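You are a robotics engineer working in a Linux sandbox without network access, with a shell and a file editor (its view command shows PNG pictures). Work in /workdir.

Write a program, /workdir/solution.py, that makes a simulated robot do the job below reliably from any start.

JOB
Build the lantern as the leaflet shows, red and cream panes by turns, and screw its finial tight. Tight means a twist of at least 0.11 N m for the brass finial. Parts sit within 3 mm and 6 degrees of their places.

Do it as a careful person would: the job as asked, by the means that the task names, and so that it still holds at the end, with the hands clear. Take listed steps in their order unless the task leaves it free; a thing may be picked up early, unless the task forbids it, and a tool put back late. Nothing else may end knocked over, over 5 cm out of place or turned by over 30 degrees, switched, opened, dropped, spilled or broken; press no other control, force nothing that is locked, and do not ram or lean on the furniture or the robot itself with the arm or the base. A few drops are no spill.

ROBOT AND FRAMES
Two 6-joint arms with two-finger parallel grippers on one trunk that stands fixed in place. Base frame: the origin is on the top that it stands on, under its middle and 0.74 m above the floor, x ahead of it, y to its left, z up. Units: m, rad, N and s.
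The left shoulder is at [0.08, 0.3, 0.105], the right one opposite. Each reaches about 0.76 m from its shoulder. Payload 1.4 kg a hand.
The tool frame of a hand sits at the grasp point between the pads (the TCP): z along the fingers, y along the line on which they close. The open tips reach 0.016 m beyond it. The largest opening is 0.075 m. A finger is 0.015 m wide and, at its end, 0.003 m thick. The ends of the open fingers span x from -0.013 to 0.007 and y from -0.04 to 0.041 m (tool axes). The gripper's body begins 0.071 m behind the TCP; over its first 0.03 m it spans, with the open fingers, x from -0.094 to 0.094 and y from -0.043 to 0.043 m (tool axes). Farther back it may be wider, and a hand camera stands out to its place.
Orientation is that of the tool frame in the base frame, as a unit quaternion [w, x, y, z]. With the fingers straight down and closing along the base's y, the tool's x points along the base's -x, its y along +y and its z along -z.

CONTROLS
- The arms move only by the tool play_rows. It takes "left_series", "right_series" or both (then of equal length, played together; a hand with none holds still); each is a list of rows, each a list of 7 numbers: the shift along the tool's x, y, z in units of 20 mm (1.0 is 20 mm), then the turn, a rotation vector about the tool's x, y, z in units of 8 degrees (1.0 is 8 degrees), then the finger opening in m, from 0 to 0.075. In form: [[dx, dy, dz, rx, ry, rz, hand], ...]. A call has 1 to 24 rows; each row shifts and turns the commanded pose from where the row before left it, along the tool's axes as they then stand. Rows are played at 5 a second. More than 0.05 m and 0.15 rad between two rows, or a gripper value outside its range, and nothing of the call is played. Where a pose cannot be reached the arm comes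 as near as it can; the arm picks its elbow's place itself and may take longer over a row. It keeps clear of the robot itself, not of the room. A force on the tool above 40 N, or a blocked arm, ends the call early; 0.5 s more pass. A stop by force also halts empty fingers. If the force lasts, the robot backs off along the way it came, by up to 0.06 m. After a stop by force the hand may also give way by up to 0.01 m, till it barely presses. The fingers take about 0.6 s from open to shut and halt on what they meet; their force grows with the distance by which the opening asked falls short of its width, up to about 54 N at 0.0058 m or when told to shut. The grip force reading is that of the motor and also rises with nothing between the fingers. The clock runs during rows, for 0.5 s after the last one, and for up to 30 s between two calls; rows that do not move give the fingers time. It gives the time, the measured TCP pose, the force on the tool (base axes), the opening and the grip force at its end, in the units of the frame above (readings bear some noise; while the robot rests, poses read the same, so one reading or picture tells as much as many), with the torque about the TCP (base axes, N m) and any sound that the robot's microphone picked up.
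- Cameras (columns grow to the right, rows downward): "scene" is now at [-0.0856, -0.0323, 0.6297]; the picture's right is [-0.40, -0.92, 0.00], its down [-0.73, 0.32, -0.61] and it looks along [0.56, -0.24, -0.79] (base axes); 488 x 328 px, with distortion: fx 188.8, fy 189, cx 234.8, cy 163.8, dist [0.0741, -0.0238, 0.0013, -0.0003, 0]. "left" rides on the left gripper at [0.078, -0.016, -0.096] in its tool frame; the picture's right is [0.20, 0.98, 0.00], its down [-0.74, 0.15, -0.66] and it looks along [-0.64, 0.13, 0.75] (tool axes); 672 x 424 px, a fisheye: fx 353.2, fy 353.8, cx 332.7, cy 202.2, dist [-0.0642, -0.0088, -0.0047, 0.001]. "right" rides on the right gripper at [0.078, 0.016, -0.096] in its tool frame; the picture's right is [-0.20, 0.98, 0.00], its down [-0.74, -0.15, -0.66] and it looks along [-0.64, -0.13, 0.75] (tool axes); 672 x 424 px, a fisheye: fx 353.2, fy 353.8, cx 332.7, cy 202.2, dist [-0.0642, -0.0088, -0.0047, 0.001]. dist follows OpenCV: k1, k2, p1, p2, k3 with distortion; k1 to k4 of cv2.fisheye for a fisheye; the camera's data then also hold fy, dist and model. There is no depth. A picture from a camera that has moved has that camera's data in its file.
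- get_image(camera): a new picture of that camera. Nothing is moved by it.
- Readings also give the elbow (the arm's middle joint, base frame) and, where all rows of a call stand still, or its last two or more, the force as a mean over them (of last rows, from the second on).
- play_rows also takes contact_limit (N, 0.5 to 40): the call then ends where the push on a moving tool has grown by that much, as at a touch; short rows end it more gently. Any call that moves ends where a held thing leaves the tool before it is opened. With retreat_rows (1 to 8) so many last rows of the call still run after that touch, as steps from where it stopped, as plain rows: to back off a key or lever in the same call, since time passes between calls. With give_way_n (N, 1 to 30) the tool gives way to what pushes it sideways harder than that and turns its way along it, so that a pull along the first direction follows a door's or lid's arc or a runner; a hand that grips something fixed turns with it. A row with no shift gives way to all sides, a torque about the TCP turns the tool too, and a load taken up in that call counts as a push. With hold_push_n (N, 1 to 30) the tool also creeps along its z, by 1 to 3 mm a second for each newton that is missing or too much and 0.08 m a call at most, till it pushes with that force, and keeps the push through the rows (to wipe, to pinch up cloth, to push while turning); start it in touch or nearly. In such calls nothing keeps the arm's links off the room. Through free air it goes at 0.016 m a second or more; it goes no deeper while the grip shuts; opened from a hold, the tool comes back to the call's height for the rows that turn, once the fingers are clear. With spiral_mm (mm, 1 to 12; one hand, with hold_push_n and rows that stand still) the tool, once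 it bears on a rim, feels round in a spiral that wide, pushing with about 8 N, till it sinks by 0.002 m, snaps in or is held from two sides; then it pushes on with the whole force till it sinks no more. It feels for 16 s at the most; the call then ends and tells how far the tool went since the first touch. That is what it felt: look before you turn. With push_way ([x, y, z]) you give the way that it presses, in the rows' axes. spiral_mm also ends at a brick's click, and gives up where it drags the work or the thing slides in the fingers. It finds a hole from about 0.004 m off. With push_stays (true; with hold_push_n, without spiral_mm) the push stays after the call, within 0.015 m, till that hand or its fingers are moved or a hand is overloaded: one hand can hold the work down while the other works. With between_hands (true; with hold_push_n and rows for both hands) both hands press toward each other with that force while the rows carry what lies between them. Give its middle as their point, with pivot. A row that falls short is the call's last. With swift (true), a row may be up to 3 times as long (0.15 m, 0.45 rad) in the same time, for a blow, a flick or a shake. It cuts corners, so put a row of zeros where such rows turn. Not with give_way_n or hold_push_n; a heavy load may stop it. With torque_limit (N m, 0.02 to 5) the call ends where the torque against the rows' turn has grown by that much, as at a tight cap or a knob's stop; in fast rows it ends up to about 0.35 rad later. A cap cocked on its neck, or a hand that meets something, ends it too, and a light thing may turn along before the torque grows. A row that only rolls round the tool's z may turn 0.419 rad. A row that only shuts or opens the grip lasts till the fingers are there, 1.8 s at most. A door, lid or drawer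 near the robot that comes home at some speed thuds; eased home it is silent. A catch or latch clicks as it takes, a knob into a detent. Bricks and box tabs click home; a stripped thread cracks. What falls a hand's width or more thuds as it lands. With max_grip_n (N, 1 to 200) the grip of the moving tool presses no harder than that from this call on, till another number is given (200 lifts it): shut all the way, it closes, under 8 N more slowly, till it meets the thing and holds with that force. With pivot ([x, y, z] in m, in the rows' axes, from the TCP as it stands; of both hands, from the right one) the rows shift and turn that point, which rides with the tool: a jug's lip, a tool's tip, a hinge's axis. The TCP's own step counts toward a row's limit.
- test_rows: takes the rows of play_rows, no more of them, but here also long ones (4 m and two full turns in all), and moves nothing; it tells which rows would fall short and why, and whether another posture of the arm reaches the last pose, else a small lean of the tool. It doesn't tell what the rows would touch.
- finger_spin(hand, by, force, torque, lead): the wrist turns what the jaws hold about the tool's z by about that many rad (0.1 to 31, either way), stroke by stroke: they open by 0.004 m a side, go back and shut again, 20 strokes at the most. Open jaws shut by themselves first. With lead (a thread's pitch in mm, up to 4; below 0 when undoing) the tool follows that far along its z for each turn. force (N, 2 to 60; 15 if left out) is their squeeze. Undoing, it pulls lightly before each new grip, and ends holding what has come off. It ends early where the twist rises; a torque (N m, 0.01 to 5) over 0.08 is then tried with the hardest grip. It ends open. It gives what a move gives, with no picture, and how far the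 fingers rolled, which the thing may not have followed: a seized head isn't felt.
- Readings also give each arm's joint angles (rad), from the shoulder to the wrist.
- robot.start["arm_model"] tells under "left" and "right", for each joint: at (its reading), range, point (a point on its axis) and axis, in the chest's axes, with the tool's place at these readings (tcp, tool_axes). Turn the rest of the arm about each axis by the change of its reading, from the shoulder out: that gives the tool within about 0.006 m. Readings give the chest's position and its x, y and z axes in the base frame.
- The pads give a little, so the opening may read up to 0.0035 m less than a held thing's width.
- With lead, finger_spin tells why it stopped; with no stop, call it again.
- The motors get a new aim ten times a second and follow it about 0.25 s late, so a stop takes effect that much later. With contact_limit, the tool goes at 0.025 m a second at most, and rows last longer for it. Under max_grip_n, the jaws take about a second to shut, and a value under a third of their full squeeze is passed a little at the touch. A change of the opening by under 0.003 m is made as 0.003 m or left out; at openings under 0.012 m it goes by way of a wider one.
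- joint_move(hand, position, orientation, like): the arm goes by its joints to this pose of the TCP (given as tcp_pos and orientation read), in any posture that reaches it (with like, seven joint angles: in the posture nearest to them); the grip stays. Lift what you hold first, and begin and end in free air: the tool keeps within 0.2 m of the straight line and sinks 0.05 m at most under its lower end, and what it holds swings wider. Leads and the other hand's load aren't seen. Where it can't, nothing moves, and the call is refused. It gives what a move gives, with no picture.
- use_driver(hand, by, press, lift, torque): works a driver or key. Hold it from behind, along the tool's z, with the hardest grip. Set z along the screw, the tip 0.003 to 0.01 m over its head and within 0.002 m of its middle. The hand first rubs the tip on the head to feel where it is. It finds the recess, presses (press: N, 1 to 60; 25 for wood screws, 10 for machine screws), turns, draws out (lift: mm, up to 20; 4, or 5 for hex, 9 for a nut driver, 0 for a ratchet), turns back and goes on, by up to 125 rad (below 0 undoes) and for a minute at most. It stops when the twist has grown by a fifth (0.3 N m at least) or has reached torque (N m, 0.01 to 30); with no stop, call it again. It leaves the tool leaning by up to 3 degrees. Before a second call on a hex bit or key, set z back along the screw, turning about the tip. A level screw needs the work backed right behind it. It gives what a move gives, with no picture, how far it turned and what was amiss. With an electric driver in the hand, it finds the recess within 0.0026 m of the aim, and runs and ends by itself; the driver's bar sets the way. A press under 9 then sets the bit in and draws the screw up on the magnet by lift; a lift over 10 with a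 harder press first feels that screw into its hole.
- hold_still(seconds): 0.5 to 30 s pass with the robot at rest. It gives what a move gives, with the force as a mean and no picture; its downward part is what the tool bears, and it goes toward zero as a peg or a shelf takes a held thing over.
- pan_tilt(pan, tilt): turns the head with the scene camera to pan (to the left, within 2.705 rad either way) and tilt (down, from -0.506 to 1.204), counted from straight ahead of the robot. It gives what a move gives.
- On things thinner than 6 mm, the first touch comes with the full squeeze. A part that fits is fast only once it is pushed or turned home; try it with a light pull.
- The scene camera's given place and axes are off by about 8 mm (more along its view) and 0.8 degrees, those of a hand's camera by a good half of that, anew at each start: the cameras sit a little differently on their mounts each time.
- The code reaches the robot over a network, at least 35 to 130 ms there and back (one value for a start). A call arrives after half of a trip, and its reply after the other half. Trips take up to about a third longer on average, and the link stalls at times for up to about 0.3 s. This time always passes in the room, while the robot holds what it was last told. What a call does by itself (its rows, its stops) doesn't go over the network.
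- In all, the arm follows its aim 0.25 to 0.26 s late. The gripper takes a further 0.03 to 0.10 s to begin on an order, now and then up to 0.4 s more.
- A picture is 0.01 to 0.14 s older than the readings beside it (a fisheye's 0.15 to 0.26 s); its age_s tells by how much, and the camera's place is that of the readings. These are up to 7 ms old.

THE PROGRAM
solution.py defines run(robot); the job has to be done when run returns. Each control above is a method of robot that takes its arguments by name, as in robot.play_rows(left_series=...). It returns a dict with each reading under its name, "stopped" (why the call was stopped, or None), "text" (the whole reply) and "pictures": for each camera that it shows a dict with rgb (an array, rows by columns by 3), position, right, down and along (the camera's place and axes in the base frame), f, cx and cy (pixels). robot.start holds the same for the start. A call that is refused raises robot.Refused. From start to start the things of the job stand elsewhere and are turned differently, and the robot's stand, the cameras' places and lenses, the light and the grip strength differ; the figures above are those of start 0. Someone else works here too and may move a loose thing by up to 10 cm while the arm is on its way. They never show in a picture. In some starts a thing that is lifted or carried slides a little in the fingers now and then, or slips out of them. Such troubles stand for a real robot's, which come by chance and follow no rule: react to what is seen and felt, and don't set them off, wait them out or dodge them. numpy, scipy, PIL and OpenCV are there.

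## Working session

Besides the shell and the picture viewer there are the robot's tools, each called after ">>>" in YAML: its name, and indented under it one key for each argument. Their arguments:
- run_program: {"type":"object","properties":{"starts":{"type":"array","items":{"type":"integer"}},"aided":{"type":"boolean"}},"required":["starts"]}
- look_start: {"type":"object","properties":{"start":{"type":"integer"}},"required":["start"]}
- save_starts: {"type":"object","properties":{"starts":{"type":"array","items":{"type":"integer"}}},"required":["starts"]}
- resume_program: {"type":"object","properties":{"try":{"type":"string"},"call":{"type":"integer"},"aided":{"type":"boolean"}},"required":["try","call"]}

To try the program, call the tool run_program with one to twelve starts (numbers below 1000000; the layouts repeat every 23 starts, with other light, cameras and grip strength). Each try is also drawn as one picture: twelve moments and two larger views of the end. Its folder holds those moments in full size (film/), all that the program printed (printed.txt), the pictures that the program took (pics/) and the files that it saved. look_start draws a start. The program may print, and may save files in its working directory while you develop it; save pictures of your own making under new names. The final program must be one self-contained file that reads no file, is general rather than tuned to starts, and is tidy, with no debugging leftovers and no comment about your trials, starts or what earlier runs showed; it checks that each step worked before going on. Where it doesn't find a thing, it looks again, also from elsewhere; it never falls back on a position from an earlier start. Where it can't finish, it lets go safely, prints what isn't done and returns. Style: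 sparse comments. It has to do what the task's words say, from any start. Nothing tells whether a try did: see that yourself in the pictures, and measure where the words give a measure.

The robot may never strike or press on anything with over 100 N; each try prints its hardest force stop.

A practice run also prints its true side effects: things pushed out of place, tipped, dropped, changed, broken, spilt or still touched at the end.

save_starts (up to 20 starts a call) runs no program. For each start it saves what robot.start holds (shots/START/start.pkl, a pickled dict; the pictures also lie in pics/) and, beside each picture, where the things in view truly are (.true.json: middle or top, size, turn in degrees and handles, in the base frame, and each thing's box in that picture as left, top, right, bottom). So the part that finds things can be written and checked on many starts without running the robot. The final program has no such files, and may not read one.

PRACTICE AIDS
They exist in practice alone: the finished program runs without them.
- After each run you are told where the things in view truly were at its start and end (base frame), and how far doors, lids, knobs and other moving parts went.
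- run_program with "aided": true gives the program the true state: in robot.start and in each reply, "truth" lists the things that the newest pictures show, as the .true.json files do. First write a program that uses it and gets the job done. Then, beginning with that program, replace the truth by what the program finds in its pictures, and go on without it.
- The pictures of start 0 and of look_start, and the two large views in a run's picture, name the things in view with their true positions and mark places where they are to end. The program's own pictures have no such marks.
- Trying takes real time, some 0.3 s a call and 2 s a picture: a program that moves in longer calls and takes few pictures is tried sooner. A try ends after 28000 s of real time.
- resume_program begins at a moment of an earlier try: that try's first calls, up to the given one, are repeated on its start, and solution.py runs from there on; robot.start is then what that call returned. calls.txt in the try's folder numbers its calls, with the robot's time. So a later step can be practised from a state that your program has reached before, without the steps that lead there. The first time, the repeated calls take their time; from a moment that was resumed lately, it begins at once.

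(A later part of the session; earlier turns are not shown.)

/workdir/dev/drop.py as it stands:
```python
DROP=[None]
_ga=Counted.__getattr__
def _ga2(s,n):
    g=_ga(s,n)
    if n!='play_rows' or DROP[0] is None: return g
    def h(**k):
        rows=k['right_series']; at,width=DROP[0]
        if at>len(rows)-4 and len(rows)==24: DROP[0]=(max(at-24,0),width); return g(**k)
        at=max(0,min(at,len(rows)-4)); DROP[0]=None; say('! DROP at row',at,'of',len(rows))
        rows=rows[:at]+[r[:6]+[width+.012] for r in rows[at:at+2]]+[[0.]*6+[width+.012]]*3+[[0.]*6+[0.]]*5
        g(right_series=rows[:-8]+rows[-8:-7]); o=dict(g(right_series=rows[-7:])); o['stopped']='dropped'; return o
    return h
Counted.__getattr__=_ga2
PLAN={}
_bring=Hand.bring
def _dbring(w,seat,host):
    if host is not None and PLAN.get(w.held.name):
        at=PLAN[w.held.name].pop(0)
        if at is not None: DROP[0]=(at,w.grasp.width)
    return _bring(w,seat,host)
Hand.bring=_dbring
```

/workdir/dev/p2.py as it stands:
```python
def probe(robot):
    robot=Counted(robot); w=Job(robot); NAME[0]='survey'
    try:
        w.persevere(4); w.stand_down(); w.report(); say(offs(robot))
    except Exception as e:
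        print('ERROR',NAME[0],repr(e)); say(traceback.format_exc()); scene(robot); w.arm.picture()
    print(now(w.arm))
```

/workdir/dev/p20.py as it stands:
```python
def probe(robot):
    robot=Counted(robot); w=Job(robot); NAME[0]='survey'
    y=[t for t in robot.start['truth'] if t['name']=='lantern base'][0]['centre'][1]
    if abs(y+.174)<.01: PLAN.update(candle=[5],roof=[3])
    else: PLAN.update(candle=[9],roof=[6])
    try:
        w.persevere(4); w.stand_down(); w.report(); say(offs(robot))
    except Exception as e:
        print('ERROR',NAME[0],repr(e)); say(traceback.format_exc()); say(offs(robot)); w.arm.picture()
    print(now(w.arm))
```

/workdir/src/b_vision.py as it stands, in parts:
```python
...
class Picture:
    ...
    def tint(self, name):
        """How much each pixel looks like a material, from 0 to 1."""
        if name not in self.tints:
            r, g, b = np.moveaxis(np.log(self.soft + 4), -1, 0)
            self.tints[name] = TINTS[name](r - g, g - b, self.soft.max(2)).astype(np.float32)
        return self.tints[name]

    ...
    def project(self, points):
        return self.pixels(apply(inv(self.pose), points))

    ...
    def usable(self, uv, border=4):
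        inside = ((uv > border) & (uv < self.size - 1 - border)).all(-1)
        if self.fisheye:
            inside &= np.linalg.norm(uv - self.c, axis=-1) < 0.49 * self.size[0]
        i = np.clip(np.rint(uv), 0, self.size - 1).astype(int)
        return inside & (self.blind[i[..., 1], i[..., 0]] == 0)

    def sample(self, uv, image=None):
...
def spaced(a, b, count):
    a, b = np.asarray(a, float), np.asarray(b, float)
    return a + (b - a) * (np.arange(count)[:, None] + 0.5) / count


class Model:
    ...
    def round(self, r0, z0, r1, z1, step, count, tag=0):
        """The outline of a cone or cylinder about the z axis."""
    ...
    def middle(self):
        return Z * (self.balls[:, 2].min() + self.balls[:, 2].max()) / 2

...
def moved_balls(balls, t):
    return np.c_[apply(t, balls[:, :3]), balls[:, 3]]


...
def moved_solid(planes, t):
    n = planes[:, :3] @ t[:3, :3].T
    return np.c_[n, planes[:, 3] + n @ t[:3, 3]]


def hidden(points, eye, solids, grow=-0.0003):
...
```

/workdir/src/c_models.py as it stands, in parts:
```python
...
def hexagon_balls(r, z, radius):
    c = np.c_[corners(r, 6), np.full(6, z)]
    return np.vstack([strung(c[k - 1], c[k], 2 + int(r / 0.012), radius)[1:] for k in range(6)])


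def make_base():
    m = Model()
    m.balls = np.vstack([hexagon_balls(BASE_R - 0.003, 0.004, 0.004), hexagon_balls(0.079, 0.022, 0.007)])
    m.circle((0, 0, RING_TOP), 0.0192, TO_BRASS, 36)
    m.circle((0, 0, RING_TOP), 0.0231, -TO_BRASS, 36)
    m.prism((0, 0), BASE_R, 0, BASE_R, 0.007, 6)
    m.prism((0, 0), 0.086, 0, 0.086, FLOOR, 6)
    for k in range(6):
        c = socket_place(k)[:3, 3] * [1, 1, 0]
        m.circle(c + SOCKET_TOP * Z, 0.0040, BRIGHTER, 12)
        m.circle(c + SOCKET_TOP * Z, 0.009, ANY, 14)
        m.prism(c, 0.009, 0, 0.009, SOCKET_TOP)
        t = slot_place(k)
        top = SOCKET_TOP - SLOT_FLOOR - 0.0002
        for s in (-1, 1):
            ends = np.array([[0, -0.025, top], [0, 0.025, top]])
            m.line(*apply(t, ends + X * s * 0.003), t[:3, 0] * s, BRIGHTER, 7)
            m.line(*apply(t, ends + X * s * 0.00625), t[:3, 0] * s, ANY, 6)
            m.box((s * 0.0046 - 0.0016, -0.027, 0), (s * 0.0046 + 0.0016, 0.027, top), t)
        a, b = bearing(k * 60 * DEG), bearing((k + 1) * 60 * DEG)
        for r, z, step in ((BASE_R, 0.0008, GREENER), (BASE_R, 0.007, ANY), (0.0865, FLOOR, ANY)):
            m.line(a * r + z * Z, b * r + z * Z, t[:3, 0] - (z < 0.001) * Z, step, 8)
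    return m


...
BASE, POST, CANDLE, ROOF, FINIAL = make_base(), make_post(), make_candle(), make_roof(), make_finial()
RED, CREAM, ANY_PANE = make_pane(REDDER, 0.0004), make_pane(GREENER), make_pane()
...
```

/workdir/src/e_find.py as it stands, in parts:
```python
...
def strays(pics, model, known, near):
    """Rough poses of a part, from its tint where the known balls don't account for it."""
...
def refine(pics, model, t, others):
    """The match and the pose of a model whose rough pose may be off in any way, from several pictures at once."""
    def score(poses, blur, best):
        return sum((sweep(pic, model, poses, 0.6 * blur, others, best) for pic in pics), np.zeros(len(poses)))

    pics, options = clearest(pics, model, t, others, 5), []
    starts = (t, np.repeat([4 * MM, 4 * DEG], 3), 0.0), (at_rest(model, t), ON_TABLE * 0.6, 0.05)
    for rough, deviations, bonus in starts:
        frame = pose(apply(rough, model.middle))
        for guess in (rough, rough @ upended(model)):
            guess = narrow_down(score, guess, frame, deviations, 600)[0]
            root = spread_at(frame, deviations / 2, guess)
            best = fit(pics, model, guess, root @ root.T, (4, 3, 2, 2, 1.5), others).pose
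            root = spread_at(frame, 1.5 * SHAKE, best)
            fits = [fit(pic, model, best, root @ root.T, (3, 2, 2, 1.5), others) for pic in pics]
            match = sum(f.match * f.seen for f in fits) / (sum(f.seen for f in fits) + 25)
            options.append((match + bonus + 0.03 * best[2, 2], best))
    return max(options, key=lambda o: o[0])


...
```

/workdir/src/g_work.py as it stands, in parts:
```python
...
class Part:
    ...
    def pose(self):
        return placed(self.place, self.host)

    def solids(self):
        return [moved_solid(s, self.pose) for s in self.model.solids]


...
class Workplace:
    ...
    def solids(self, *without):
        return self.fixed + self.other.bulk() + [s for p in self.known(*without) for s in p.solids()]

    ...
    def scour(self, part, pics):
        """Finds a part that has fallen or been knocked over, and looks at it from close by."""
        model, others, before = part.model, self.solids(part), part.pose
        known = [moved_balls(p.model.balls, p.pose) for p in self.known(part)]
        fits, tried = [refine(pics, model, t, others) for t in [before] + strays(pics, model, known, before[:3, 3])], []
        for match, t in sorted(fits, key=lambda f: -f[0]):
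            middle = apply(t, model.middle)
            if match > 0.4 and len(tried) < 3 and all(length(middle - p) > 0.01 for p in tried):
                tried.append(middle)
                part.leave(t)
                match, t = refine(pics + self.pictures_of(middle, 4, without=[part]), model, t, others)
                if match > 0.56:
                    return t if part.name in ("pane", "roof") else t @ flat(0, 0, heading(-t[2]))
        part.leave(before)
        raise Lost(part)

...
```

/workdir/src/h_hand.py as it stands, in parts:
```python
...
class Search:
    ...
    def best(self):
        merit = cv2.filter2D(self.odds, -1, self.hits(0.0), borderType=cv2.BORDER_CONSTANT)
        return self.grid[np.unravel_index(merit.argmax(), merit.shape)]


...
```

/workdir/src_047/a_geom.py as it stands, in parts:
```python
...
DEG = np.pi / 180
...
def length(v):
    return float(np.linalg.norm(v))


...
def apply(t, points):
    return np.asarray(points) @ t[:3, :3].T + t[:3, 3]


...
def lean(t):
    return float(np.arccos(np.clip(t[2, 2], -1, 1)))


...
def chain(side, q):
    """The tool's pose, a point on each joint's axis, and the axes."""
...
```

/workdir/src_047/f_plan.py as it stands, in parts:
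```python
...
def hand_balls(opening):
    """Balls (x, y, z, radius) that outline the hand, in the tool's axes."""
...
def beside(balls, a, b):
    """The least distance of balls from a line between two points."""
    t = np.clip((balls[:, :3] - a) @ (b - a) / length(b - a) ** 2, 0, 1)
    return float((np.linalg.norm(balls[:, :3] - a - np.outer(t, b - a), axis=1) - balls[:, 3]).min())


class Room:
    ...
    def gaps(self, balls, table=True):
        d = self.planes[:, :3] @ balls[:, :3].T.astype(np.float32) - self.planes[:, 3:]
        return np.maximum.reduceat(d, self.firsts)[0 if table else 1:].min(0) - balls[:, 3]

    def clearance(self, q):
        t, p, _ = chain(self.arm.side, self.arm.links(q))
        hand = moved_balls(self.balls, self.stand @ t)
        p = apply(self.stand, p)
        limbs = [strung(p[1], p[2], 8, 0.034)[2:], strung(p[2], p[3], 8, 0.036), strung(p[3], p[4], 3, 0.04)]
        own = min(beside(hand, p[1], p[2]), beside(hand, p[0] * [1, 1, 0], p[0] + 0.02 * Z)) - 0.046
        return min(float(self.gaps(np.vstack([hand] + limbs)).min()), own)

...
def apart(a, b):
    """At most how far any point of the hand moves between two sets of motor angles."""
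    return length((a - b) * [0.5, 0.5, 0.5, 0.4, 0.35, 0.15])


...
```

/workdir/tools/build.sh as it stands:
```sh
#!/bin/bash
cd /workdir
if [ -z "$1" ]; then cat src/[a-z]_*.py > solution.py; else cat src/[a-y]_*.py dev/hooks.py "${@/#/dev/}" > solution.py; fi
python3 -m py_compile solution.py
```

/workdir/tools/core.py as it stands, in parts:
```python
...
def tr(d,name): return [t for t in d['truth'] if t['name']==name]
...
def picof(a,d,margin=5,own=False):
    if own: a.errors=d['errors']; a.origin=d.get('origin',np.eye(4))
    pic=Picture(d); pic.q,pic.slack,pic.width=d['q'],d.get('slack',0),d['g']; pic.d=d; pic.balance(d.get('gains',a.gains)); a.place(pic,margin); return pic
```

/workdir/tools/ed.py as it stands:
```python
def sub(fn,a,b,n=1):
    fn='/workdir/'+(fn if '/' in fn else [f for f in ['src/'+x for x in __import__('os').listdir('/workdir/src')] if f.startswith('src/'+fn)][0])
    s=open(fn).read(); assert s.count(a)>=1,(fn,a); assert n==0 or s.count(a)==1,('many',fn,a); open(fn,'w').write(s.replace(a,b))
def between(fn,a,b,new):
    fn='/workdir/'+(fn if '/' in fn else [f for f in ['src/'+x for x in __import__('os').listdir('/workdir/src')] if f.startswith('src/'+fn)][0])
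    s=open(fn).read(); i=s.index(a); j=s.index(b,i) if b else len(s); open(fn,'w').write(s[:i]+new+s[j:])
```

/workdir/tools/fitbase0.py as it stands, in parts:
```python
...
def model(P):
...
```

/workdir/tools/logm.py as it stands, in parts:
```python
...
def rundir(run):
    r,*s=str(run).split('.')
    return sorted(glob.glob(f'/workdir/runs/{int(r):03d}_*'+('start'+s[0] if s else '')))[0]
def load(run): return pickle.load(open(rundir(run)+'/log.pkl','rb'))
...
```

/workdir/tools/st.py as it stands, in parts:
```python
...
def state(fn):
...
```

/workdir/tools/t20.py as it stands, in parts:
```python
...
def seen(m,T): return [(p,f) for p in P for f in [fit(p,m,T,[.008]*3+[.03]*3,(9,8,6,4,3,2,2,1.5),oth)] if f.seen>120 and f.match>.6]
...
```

View /workdir/view/a.png

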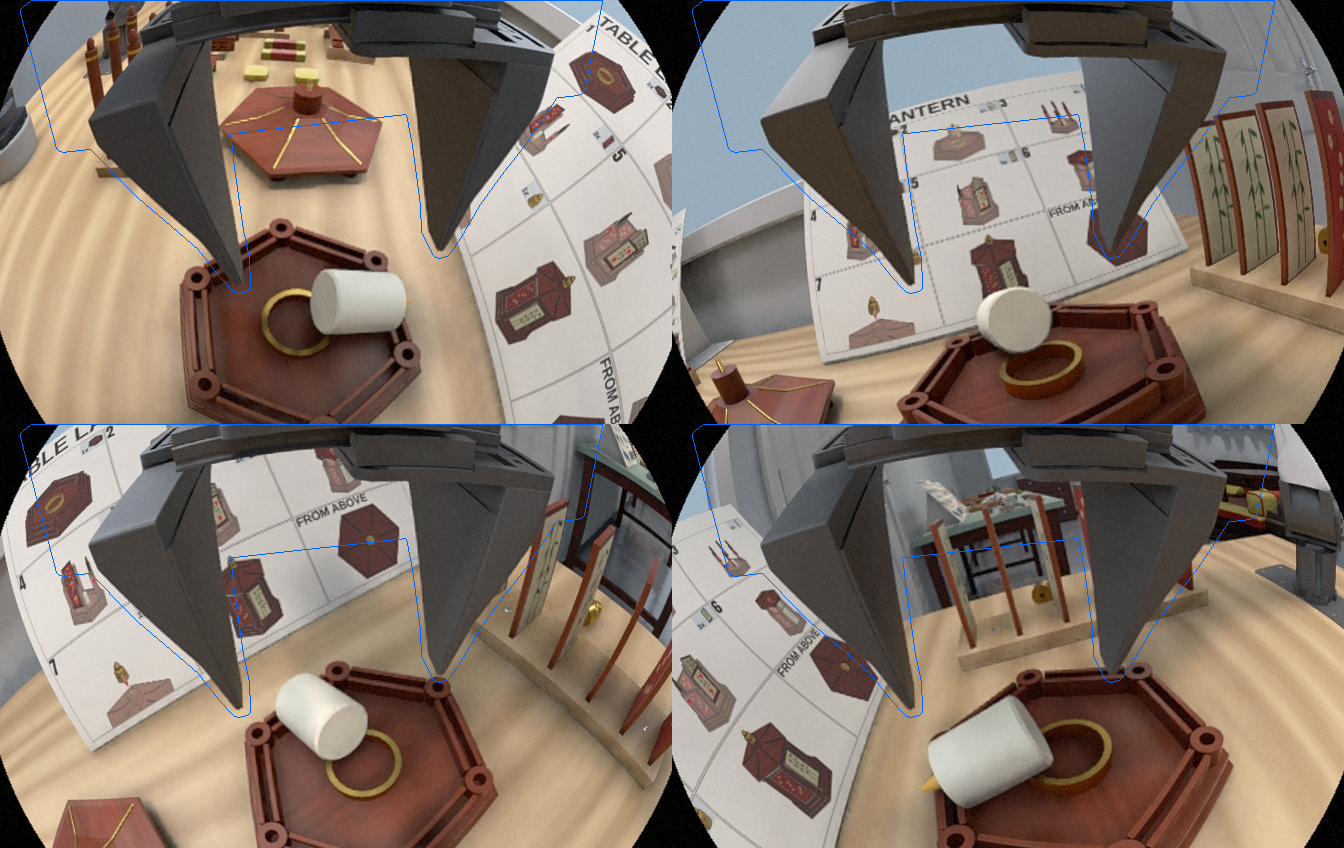

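```bash
cd /workdir/tools; cat > t2.py <<'E'
from st import *
import glob
out=[]
for fn in sorted(glob.glob('/workdir/runs/0[34]*/rec.pkl')):
    R=pickle.load(open(fn,'rb'))
    for i,r in enumerate(R):
        if 'side' not in r: continue
        t,p,_=chain(r['side'],r['q']); hb=moved_balls(hand_balls(.03),t)
        out.append((length(p[4]-p[1]),length(p[3]-p[1]),beside(hb,p[1],p[2]),beside(hb,p[0]*[1,1,0],p[0]+.02*Z),fn.split('/')[3],i,r['name'],(r['q']/DEG).round(),any('body' in e for e in r['extra'])))
for k in range(4):
    print(k); seen=set()
    for o in sorted(out,key=lambda o:o[k]):
        if (o[4],o[6]) not in seen: seen.add((o[4],o[6])); print('  ',np.round(o[:4],3),*o[4:])
        if len(seen)>4: break
E
python3 t2.py
```

```text
0
   [0.115 0.135 0.077 0.076] 048_start46 65 set candle [ 30. -64. 164.  28. 120.  26.] True
   [0.115 0.135 0.077 0.077] 048_start46 68 regain [ 29. -64. 164.  28. 120.  26.] False
   [0.137 0.16  0.08  0.087] 043_start2 288 regain [-40. -46. 158.  31. 111.  29.] False
   [0.151 0.201 0.068 0.086] 043_start2 391 set pane [100. -52. 148.  57. 152.  56.] False
   [0.157 0.157 0.088 0.106] 044_start34 430 put post [ 37. -57. 158.  13.  82.   1.] False
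1
   [0.172 0.106 0.13  0.143] 034_start5 644 steady_roof [ 52. -19. 170. -63.  78.  90.] False
   [0.179 0.112 0.137 0.151] 040_start14 682 steady_roof [ 51. -16. 169. -65.  75.  90.] False
   [0.182 0.114 0.139 0.154] 040_start24 760 steady_roof [ 50. -14. 168. -66.  73.  90.] False
   [0.193 0.124 0.149 0.165] 040_start3 494 steady_roof [ 48. -11. 166. -67.  69.  90.] False
   [0.194 0.126 0.15  0.166] 034_start3 510 steady_roof [ 48. -12. 166. -66.  70.  90.] False
2
   [0.166 0.221 0.056 0.067] 036_start8 28 take candle [ 21. -21. 143.  64.  98. -36.] False
   [0.174 0.222 0.056 0.065] 040_start27 34 take candle [ 25. -25. 143.  57.  93.  23.] False
   [0.166 0.221 0.057 0.068] 034_start8 28 take candle [ 21. -21. 143.  63.  97. -37.] False
   [0.177 0.226 0.058 0.066] 048_start50 28 take candle [ 25. -24. 142.  58.  93.  24.] False
   [0.246 0.301 0.058 0.084] 040_start15 79 take post [ 48. -27. 122.  74.  86. -10.] False
3
   [0.192 0.248 0.061 0.059] 043_start2 481 regain [ 69. -51. 136.  67. 110.  33.] False
   [0.174 0.222 0.056 0.065] 040_start27 34 take candle [ 25. -25. 143.  57.  93.  23.] False
   [0.177 0.226 0.058 0.066] 048_start50 28 take candle [ 25. -24. 142.  58.  93.  24.] False
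   [0.166 0.22  0.057 0.067] 036_start8 29 take candle [ 21. -21. 143.  63.  98. -36.] False
   [0.166 0.221 0.057 0.068] 034_start8 28 take candle [ 21. -21. 143.  63.  97. -37.] False
```

```bash
cd /workdir; cat > /tmp/e1.py <<'E'
import sys,re; sys.path.insert(0,'/workdir/tools')
from ed import *
sub('b_','return Z * (self.balls[:, 2].min() + self.balls[:, 2].max()) / 2','return Z * (self.tinted[:, 2].min() + self.tinted[:, 2].max()) / 2')
sub('c_','''hexagon_balls(0.079, 0.022, 0.007)])
''','''hexagon_balls(0.079, 0.022, 0.007)])
    m.tinted = m.balls[:, :3]
''')
sub('f_','''        return min(float(self.gaps(np.vstack([hand] + limbs)).min()), own)''','''        return min(float(self.gaps(np.vstack([hand] + limbs)).min()), own, length(p[4] - p[1]) - 0.125)''')
sub('e_','''            options.append((match + bonus + 0.03 * best[2, 2], best))
    return max(options, key=lambda o: o[0])
''','''            if model is CANDLE:
                match += 0.4 * flame_seen(pics, best) - 0.1
            options.append((match + bonus + 0.03 * best[2, 2], best))
    return max(options, key=lambda o: o[0])


def flame_seen(pics, t):
    """Only its flame tells the candle's ends apart."""
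    points, body = apply(t, spaced(0.05 * Z, 0.06 * Z, 5)), [moved_solid(CANDLE.solids[0], t)]
    tints = [pic.sample(uv, pic.tint("brass"))[pic.usable(uv) & ~hidden(points, pic.pose[:3, 3], body)]
             for pic in pics for uv in [pic.project(points)]]
    return sum(map(sum, tints)) / (sum(map(len, tints)) + 1)
''')
sub('g_','''        known = [moved_balls(p.model.balls, p.pose) for p in self.known(part)]
''','''        known = [moved_balls(p.model.balls, p.pose) for p in self.known(part) if model is not CANDLE or p.model is CREAM]
''')
E
python3 /tmp/e1.py; cd tools; cat > t1.py <<'E'
from st import *
import time
for run,st,i in (('048.46','c57',21),('048.50','c56',21),('048.50','c93',38),('048.50','c129',55)):
    w=state(rundir(run)+'/state_%s.pkl'%st); L=load(run); a=w.arm
    pics=[picof(a,d,6,own=True) for d in L[i:i+17]]; a.q=pics[-1].q; part=w.candle; t0=time.time()
    known=[moved_balls(p.model.balls,p.pose) for p in w.parts if p.model is CREAM]
    print(run,[(t['centre'],t['tilt']) for d in L[i:i+13] for t in tr(d,'electric candle')][:1])
    ts=strays(pics[:13],part.model,known,part.pose[:3,3]); print(run,st,len(ts),'%.1fs'%(time.time()-t0))
    for t in ts:
        m,p=refine(pics[:13],part.model,t,w.solids(part))
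        print('  ',(apply(t,part.model.middle)*1e3).round(1),round(lean(t)/DEG),'->',(apply(p,.032*Z)*1e3).round(1),round(lean(p)/DEG,1),'%.2f'%m,'flame %.2f'%flame_seen(pics[:13],p),end=' ')
        if m>.4:
            m,p=refine(pics,part.model,p,w.solids(part)); print('=>',(apply(p,.032*Z)*1e3).round(1),round(lean(p)/DEG,1),'%.2f'%m,'flame %.2f'%flame_seen(pics[13:],p),end='')
        print()
E
python3 t1.py
```

```text
048.46 [([0.281, -0.466, 0.019], 90)]
048.46 c57 7 11.2s
   [ 256. -470.   19.] 90 -> [ 267.3 -468.3   18.3] 89.9 0.99 flame 0.45 => [ 266.5 -468.3   19.3] 90.2 0.80 flame 0.55
   [ 538. -380.   19.] 90 -> [ 541.3 -371.4   19. ] 90.0 -0.05 flame 0.00 
   [ 256. -461.   34.] 90 -> [ 267.3 -468.2   18.4] 90.2 0.99 flame 0.45 => [ 266.6 -468.3   19.3] 89.9 0.81 flame 0.55
   [ 541. -386.   34.] 90 -> [ 541.  -395.2   19. ] 90.0 -0.05 flame 0.00 
   [ 530.2 -279.6   27.5] 32 -> [ 520.7 -278.2   30. ] 32.4 0.08 flame 0.00 
   [ 551.3 -387.5   28.9] 43 -> [ 560.5 -388.3   19. ] 90.0 -0.05 flame 0.00 
   [  47.3 -542.1   28.5] 40 -> [  47.6 -571.2   20.5] 90.3 0.03 flame 0.00 
048.50 [([0.442, -0.184, 0.041], 106)]
048.50 c56 7 12.1s
   [ 574. -383.   19.] 90 -> [ 578.2 -374.8   19. ] 90.0 -0.05 flame 0.00 
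   [ 469. -182.   19.] 90 -> [ 490.8 -181.9   22.8] 90.2 0.29 flame 0.00 
   [ 451. -182.   34.] 90 -> [ 455.  -185.    42.7] 107.0 0.79 flame 0.00 => [ 455.6 -184.7   41.7] 107.3 0.91 flame 0.45
   [ 571. -386.   34.] 90 -> [ 579.  -390.6   19. ] 90.0 -0.05 flame 0.00 
   [ 444.8 -185.5   42.6] 58 -> [ 454.7 -184.9   42.9] 107.4 0.79 flame 0.00 => [ 455.6 -184.7   41.6] 107.3 0.90 flame 0.45
   [ 563.5 -283.1   27.6] 136 -> [ 572.5 -285.2   19. ] 90.0 -0.05 flame 0.00 
   [572.8 -11.6  27.8] 42 -> [581.9 -10.2  19. ] 90.0 -0.05 flame 0.00 
048.50 [([0.442, -0.184, 0.041], 106)]
048.50 c93 8 11.8s
   [ 466. -167.   19.] 90 -> [ 467.3 -173.5   22.4] 90.1 0.23 flame 0.00 
   [ 574. -287.   19.] 90 -> [ 583.2 -288.    19. ] 90.0 -0.05 flame 0.00 
   [ 454. -179.   34.] 90 -> [ 456.1 -184.1   41.8] 107.0 0.76 flame 0.00 => [ 455.1 -184.6   41.8] 106.6 0.92 flame 0.52
   [ 475. -176.   34.] 90 -> [ 467.7 -172.8   21.8] 90.1 0.22 flame 0.00 
   [ 446.1 -182.2   39.7] 55 -> [ 455.9 -184.1   41.9] 107.7 0.75 flame 0.00 => [ 455.1 -184.6   41.8] 106.6 0.91 flame 0.51
   [ 566.8 -245.1   27.8] 42 -> [ 558.9 -249.8   19. ] 90.0 -0.05 flame 0.00 
   [ 565.8 -279.1   28.8] 135 -> [ 573.3 -284.5   19. ] 90.0 -0.05 flame 0.00 
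   [ 573.7 -240.6   28.3] 51 -> [ 583.  -240.3   19. ] 90.0 -0.05 flame 0.00 
048.50 [([0.442, -0.184, 0.041], 106)]
048.50 c129 7 11.5s
   [ 469. -179.   19.] 90 -> [ 460.4 -185.2   36.8] 87.7 0.37 flame 0.00 
   [ 571. -383.   19.] 90 -> [ 576.4 -375.5   19. ] 90.0 -0.05 flame 0.00 
   [ 454. -185.   34.] 90 -> [ 455.2 -185.2   42.1] 107.3 0.80 flame 0.00 => [ 455.4 -185.1   41.4] 107.6 0.86 flame 0.48
   [ 562. -389.   34.] 90 -> [ 569.8 -383.3   35.1] 90.5 0.00 flame 0.00 
   [ 447.5 -185.5   42. ] 63 -> [ 455.3 -185.1   41.7] 107.2 0.80 flame 0.00 => [ 455.4 -185.1   41.4] 107.5 0.87 flame 0.48
   [ 567.1 -155.1   27.2] 36 -> [ 567.1 -155.1   32. ] 0.0 -0.02 flame 0.00 
   [ 574.  -385.7   28. ] 137 -> [ 565.2 -382.9   19. ] 90.0 -0.05 flame 0.00 
```

```bash
cd /workdir; sed -i 's/persevere(4)/persevere()/' dev/p20.py dev/p2.py; tools/build.sh trace.py fin.py drop.py p20.py
```

```text
(no output)
```

>>> run_program:
  starts: [46,50]
  aided: true

```text
start 46: the program ran to its end; ended at 2008 s after 1156 calls; force stops 0; side effects: none; picture: runs/049_start46/film.png
truly, at the start (base frame, m): lantern base middle [0.372, -0.174, 0.016], turned 179.0 degrees; electric candle middle [0.133, -0.448, 0.033], turned -54.0 degrees; lantern post middle [0.207, 0.069, 0.075], turned -90.0 degrees; red silk pane middle [0.227, -0.382, 0.069], turned -90.0 degrees; lantern post middle [0.207, 0.023, 0.075], turned -90.0 degrees; cream silk pane middle [0.362, -0.382, 0.069], turned -90.0 degrees; lantern post middle [0.207, -0.023, 0.075], turned -90.0 degrees; red silk pane middle [0.272, -0.382, 0.069], turned -90.0 degrees; lantern post middle [0.253, 0.069, 0.075], turned -90.0 degrees; cream silk pane middle [0.407, -0.382, 0.069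], turned -90.0 degrees; lantern post middle [0.253, 0.023, 0.075], turned -90.0 degrees; red silk pane middle [0.317, -0.382, 0.069], turned -90.0 degrees; lantern post middle [0.253, -0.023, 0.075], turned -90.0 degrees; cream silk pane middle [0.455, -0.382, 0.069], turned -90.0 degrees; lantern roof middle [0.37, 0.024, 0.034], turned -95.0 degrees; brass finial middle [0.34, -0.464, 0.012], turned -85.0 degrees
truly, at the end (base frame, m): lantern base middle [0.322, -0.199, 0.016], turned -158.0 degrees; electric candle middle [0.322, -0.199, 0.051], turned 17.0 degrees; lantern post middle [0.312, -0.27, 0.092], turned 171.0 degrees; red silk pane middle [0.384, -0.208, 0.084], turned 82.0 degrees; lantern post middle [0.379, -0.243, 0.092], turned -155.0 degrees; red silk pane middle [0.299, -0.141, 0.084], turned 22.0 degrees; lantern post middle [0.255, -0.226, 0.092], turned -125.0 degrees; cream silk pane middle [0.345, -0.257, 0.084], turned 22.0 degrees; lantern post middle [0.265, -0.155, 0.092], turned -128.0 degrees; red silk pane middle [0.283, -0.248, 0.084], turned -38.0 degrees; lantern post middle [0.332, -0.128, 0.092], turned -129.0 degrees; cream silk pane middle [0.26, -0.191, 0.084], turned 82.0 degrees; lantern roof middle [0.322, -0.199, 0.187], turned -98.0 degrees; brass finial middle [0.322, -0.199, 0.232], turned 178.0 degrees; model leg middle [0.319, 0.348, 0.033], turned -90.0 degrees; model leg middle [0.367, 0.348, 0.033], turned -90.0 degrees
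Setback: the candle is not where it was.
Setback: the roof is not where it was.
The lantern is built and its finial is tight.
t2008 c1156

start 50: the program ran to its end; ended at 1436 s after 891 calls; force stops 0; side effects: none; picture: runs/049_start50/film.png
truly, at the start (base frame, m): lantern base middle [0.397, -0.191, 0.016], turned -82.0 degrees; electric candle middle [0.177, -0.232, 0.033], turned 150.0 degrees; lantern post middle [0.207, 0.069, 0.075], turned -90.0 degrees; red silk pane middle [0.227, -0.382, 0.069], turned -90.0 degrees; lantern post middle [0.207, 0.023, 0.075], turned -90.0 degrees; cream silk pane middle [0.362, -0.382, 0.069], turned -90.0 degrees; lantern post middle [0.207, -0.023, 0.075], turned -90.0 degrees; red silk pane middle [0.272, -0.382, 0.069], turned -90.0 degrees; lantern post middle [0.253, 0.069, 0.075], turned -90.0 degrees; cream silk pane middle [0.407, -0.382, 0.069], turned -90.0 degrees; lantern post middle [0.253, 0.023, 0.075], turned -90.0 degrees; red silk pane middle [0.317, -0.382, 0.069], turned -90.0 degrees; lantern post middle [0.253, -0.023, 0.075], turned -90.0 degrees; cream silk pane middle [0.452, -0.382, 0.069], turned -90.0 degrees; lantern roof middle [0.409, 0.035, 0.034], turned -171.0 degrees; brass finial middle [0.366, -0.474, 0.012], turned -16.0 degrees
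truly, at the end (base frame, m): lantern base middle [0.302, -0.217, 0.016], turned -102.0 degrees; electric candle middle [0.302, -0.218, 0.051], turned 149.0 degrees; lantern post middle [0.287, -0.288, 0.092], turned -177.0 degrees; red silk pane middle [0.343, -0.171, 0.084], turned -42.0 degrees; lantern post middle [0.356, -0.266, 0.092], turned -148.0 degrees; cream silk pane middle [0.363, -0.23, 0.084], turned 78.0 degrees; lantern post middle [0.37, -0.195, 0.092], turned -129.0 degrees; red silk pane middle [0.321, -0.277, 0.084], turned 18.0 degrees; lantern post middle [0.233, -0.24, 0.092], turned -131.0 degrees; cream silk pane middle [0.282, -0.159, 0.084], turned 18.0 degrees; lantern post middle [0.248, -0.17, 0.092], turned -117.0 degrees; red silk pane middle [0.237, -0.204, 0.084], turned 78.0 degrees; lantern post middle [0.317, -0.147, 0.092], turned -112.0 degrees; cream silk pane middle [0.246, -0.119, 0.007], turned -78.0 degrees; lantern roof middle [0.409, 0.035, 0.034], turned -171.0 degrees; brass finial middle [0.366, -0.474, 0.012], turned -16.0 degrees
Setback: the candle is not where it was.
Setback: the pane is not where it was.
Setback: the pane is not where it was.
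Setback: the hand can't get at the pane.
Setback: the hand can't get at the pane.
Setback: the hand can't get at the pane.
Setback: the hand can't get at the pane.
Not done: 1 x roof not fitted, 1 x finial not fitted, 1 x pane not fitted, finial not tight.
t1436 c891
```

```bash
cd /workdir; grep -v "^  lantern\|^  rack\|^  see\|^  held" runs/049_start46/trace.txt | grep -A14 "DROP" | cut -c1-200; echo =====; awk '/^TAKE pane/{n++} n>=5' runs/049_start50/trace.txt | cut -c1-220 | head -120
```

```text
! DROP at row 5 of 24
   [put candle 102.3]
  DONE the candle is not where it was no truth
! Lost('the candle is not where it was') t104 c56 < work:2600 build_frame:2399 fill:2342 install:2326 put:2229 _dbring:2843 bring:2172 travel:1620 check_grip:1627
* regain t104 c56
  locate base  [-0.8  0.7 -0.6  0.2  0.1  0.1] None true-est [14.1  2.4  0.6] tilt 0/0.2
  locate roof  [-0.4 -1.   0.1  0.1  0.  -0.1] None true-est [12.3  2.9 -0.1] tilt 0/0.1
  scour candle 21 33
   refine 13 [ 262. -464.   19.] -> [ 262.8 -463.7   18.8] lean 90.4 0.94
   refine 13 [ 262. -464.   34.] -> [ 262.8 -463.6   18.6] lean 90.2 0.92
   refine 17 [ 262.8 -463.7   18.8] -> [ 263.4 -463.8   18.1] lean 90.4 0.95
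  locate candle  [ -55.6   32.6 -147.3   10.4  110.9   10.3] None true-est [13.5  1.5  0.9] tilt 90/90.4
  locate finial  [ 0.3 -0.9  1.3  0.  -0.  -0. ] None true-est [13.9  1.3  0.5] tilt 90/90.4
TAKE candle [ 241.  -459.6] tilt 76 h 0.035 w 38 lean 90 t178 c92
  taken  0.0371 16.7
--
! DROP at row 3 of 23
   [put roof 1209.2]
  DONE the roof is not where it was no truth
! Lost('the roof is not where it was') t1211 c731 < work:2600 build_frame:2408 fill:2342 install:2326 put:2229 _dbring:2843 bring:2172 travel:1620 check_grip:1627
* regain t1211 c731
  locate base  [-0.7 -0.   0.1  0.1  0.1 -0. ] None true-est [14.1  1.  -0.2] tilt 0/0.1
  locate roof  [ -24.8   -0.  -170.1   -2.7   13.7   13. ] None true-est [12.8  2.2  0.2] tilt 0/0.1
  locate finial  [ 0.6  0.2  0.1 -0.1 -0.  -0. ] None no truth
* straighten_panes t1252 c759
! slants 154 [ 0.     0.125  0.    -0.75   0.     0.5  ] true [0, 0, 0, 0, 0, 0]
TAKE roof [356.3  18.9] tilt 20 h 0.056 w 30 lean 0 t1303 c774
  taken  0.0289 54.6
 PUT t1318 c786
  lower [-0.6  0.6 15.3] -> [-0.6 -1.4  6. ] True F -2.7 t1336 c802
  lower [-1.5 -1.9  0.8] -> [-1.3 -6.5 -0.5] False F 1.5 t1347 c814
=====
TAKE pane [ 420.7 -382.9] tilt 15 h 0.114 w 5 lean 0 t880 c597
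  rack 109 [ 0.6 -0.   0.6  0.1 -0.1  0.1] 0.67/179
  rack 110 [-0.2  0.5 -0.4  0.   0.1 -0. ] 0.63/175
  taken  0.0042 50.9
 PUT t907 c611
  lantern 111 [ 0.2  1.1  0.  -0.1  0.   0.2] 0.69/443 true-est [-14.2   0.2  -0.7]
   foot 111 -1.0
  lantern 112 [-0.6  0.3 -0.1  0.1  0.  -0.2] 0.71/350 true-est [-13.5   0.   -0.5]
  lower [ 0.1 -1.1 16.5] -> [-0.4  1.2  7.6] True F -0.2 t928 c626
  lower [-0.   1.1  0.4] -> [-0.5  0.7  0.4] False F 3.3 t932 c629
  lantern 113 [-0.3  0.  -0.  -0.   0.1  0.1] 0.67/409 true-est [-13.3   0.1  -0.5]
  DONE  true-est [-14.9  -0.2  -0.5] tilt 0/0.1
TAKE pane [ 466.1 -382.6] tilt 20 h 0.120 w 52 lean 0 t945 c635
  rack 114 [-1.3  0.4  0.3  0.  -0.3  0.2] 0.73/91
  rack 115 [ 0.9 -0.2 -1.   0.  -0.1 -0.4] 0.53/93
  taken  0.0518 19.2
 SET [240.7 -99.4   0. ] lean 0 yaw 78 t966 c647
  set  true-est [-12.1  -1.   20. ] tilt 1/0.0 t984 c661
TAKE pane [ 242.1 -100. ] tilt 15 h 0.114 w 5 lean 0 t984 c661
  see 117 [ 0.9  0.2 -0.  -0.  -0.4 -0.8] 0.03/102 no truth
  taken the pane is not where it was 0.0309 0.0
! Lost('the pane is not where it was') t1000 c664 < work:2600 build_frame:2404 fill:2342 install:2325 fetch:2293 take:2039 approach:2030 see:1982
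* regain t1000 c664
  locate base  [-0.  -0.9  0.1  0.   0.1  0. ] None true-est [-13.6   0.9  -0.6] tilt 0/0.0
  locate roof  [-1.  -0.1  0.  -0.2  0.2 -0.1] None true-est [-14.1   0.9  -0.7] tilt 0/0.0
  locate finial  [ 0.2  0.1 -0.7  0.   0.1  0. ] None no truth
  scour pane 118 130
   refine 13 [262.  -23.    2.5] -> [259.  -31.2  13.8] lean 90.7 0.61
   refine 13 [256.  -32.   17.5] -> [256.5 -29.8  22.8] lean 88.2 0.70
   refine 17 [256.5 -29.8  22.8] -> [257.2 -30.8  17.3] lean 90.1 0.70
  locate pane  [ 6.  12.1 17.4  7.8 89.9 -9.1] None true-est [-14.2  -0.2  -0.3] tilt 90/90.1
TAKE pane [231.5 -91.6] tilt 76 h 0.012 w 52 lean 90 t1080 c700
  see 135 [-0.6 -0.1 -1.5 -0.1 -0.  -0. ] 0.59/80 true-est [-13.5   1.1  -0.9] tilt 90/90.1
  see 136 [ 0.   1.4 -0.6  0.4  0.  -0. ] 0.58/64 true-est [-12.4   1.3  -0.9] tilt 90/90.1
  taken  0.0518 19.1
 SET [ 180.1 -459.2    2.5] lean 90 yaw -152 t1103 c711
  set  true-est [-11.4  -1.6  13.5] tilt 91/90.4 t1134 c732
TAKE pane [ 180.7 -459.3] tilt 56 h 0.120 w 52 lean 90 t1134 c732
  see 138 [-0.3 -0.8 -0.4 -0.9  0.  -0. ] 0.64/75 true-est [-13.9  -0.5  -1.9] tilt 90/90.5
  see 139 [-0.7 -0.  -0.4 -0.1 -0.  -0. ] 0.70/66 true-est [-14.3  -0.7  -2.6] tilt 90/90.4
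  taken  0.0517 18.2
 SET [ 193.8 -151.4    0. ] lean 0 yaw 18 t1149 c741
  set  true-est [-13.8   7.1  19. ] tilt 1/0.0 t1187 c762
TAKE pane [ 195.8 -156.1] tilt 15 h 0.114 w 5 lean 0 t1187 c762
  see 141 [ 7.4 -0.7  0.3 -0.  -2.6 -5. ] 0.13/128 no truth
  taken the pane is not where it was 0.0338 0.2
! Lost('the pane is not where it was') t1203 c764 < work:2600 build_frame:2404 fill:2342 install:2325 fetch:2293 take:2039 approach:2030 see:1982
* regain t1203 c764
  locate base  [ 1.  -1.2  0.3 -0.1 -0.2 -0. ] None true-est [-14.8   1.8  -0.8] tilt 0/0.2
  locate roof  [ 0.2  0.1 -0.1  0.1 -0.  -0. ] None true-est [-14.2   0.8  -0.7] tilt 0/0.1
  locate finial  [-0.1 -0.   0.8  0.1 -0.  -0. ] None no truth
  scour pane 142 154
   refine 13 [ 259.  -119.     2.5] -> [ 259.2 -121.2    8.4] lean 90.1 0.83
   refine 13 [ 256.  -125.    17.5] -> [ 259.2 -121.2    8.4] lean 90.2 0.83
   refine 17 [ 259.2 -121.2    8.4] -> [ 259.5 -118.6    6.8] lean 89.6 0.66
  locate pane  [  6.5  22.9   6.3  -2.3  89.8 -11.6] None true-est [-13.5  -0.4   0.2] tilt 89/89.6
! Trouble("the hand can't get at the pane") t1291 c802 < work:2600 build_frame:2404 fill:2342 install:2325 fetch:2292 restand:2282
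* regain t1291 c802
  locate base  [-0.   1.8  0.2  0.1 -0.1  0.2] None true-est [-14.2   0.1  -1. ] tilt 0/0.3
  locate roof  [ 0.1  1.3  0.6  0.  -0.1  0.1] None true-est [-14.1  -0.5  -1.3] tilt 0/0.1
  locate finial  [ 0.3 -1.2  1.1 -0.  -0.1  0. ] None no truth
! Trouble("the hand can't get at the pane") t1338 c831 < work:2600 build_frame:2404 fill:2342 install:2325 fetch:2292 restand:2282
* regain t1338 c831
  locate base  [ 0.5 -0.2  0.1  0.1 -0.  -0.1] None true-est [-14.7   0.2  -1.1] tilt 0/0.4
  locate roof  [-0.9 -0.4 -0.4 -0.1  0.1 -0.1] None true-est [-13.3   0.   -0.9] tilt 0/0.0
  locate finial  [ 0.5  1.1 -1.  -0.  -0.  -0. ] None no truth
! Trouble("the hand can't get at the pane") t1383 c860 < work:2600 build_frame:2404 fill:2342 install:2325 fetch:2292 restand:2282
* regain t1383 c860
  locate base  [-0.9 -0.1  0.5  0.1  0.   0.2] None true-est [-13.9   0.6  -1.6] tilt 0/0.4
  locate roof  [ 1.  -1.3  0.  -0.  -0.2 -0.1] None true-est [-14.5   1.2  -0.9] tilt 0/0.1
  locate finial  [ 0.1 -0.6 -1.2  0.  -0.   0. ] None no truth
! Trouble("the hand can't get at the pane") t1429 c889 < work:2600 build_frame:2404 fill:2342 install:2325 fetch:2292 restand:2282
* stand_down t1429 c889
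base [0.302, -0.217] -102.0 | po0 [1 0 0] 0 | pa2 [-1  0  0] 0 | po1 [1 0 0] 0 | pa1 [0 0 0] 0 | po2 [-1  0  0] 0 | pa0 [1 0 0] 0 | po5 [1 1 0] 0 | pa3 [-1  1  0] 0 | po4 [0 1 0] 0 | pa4 [4 1 0] 4 | po3 [0 0 0] 0 | pa3 [
```

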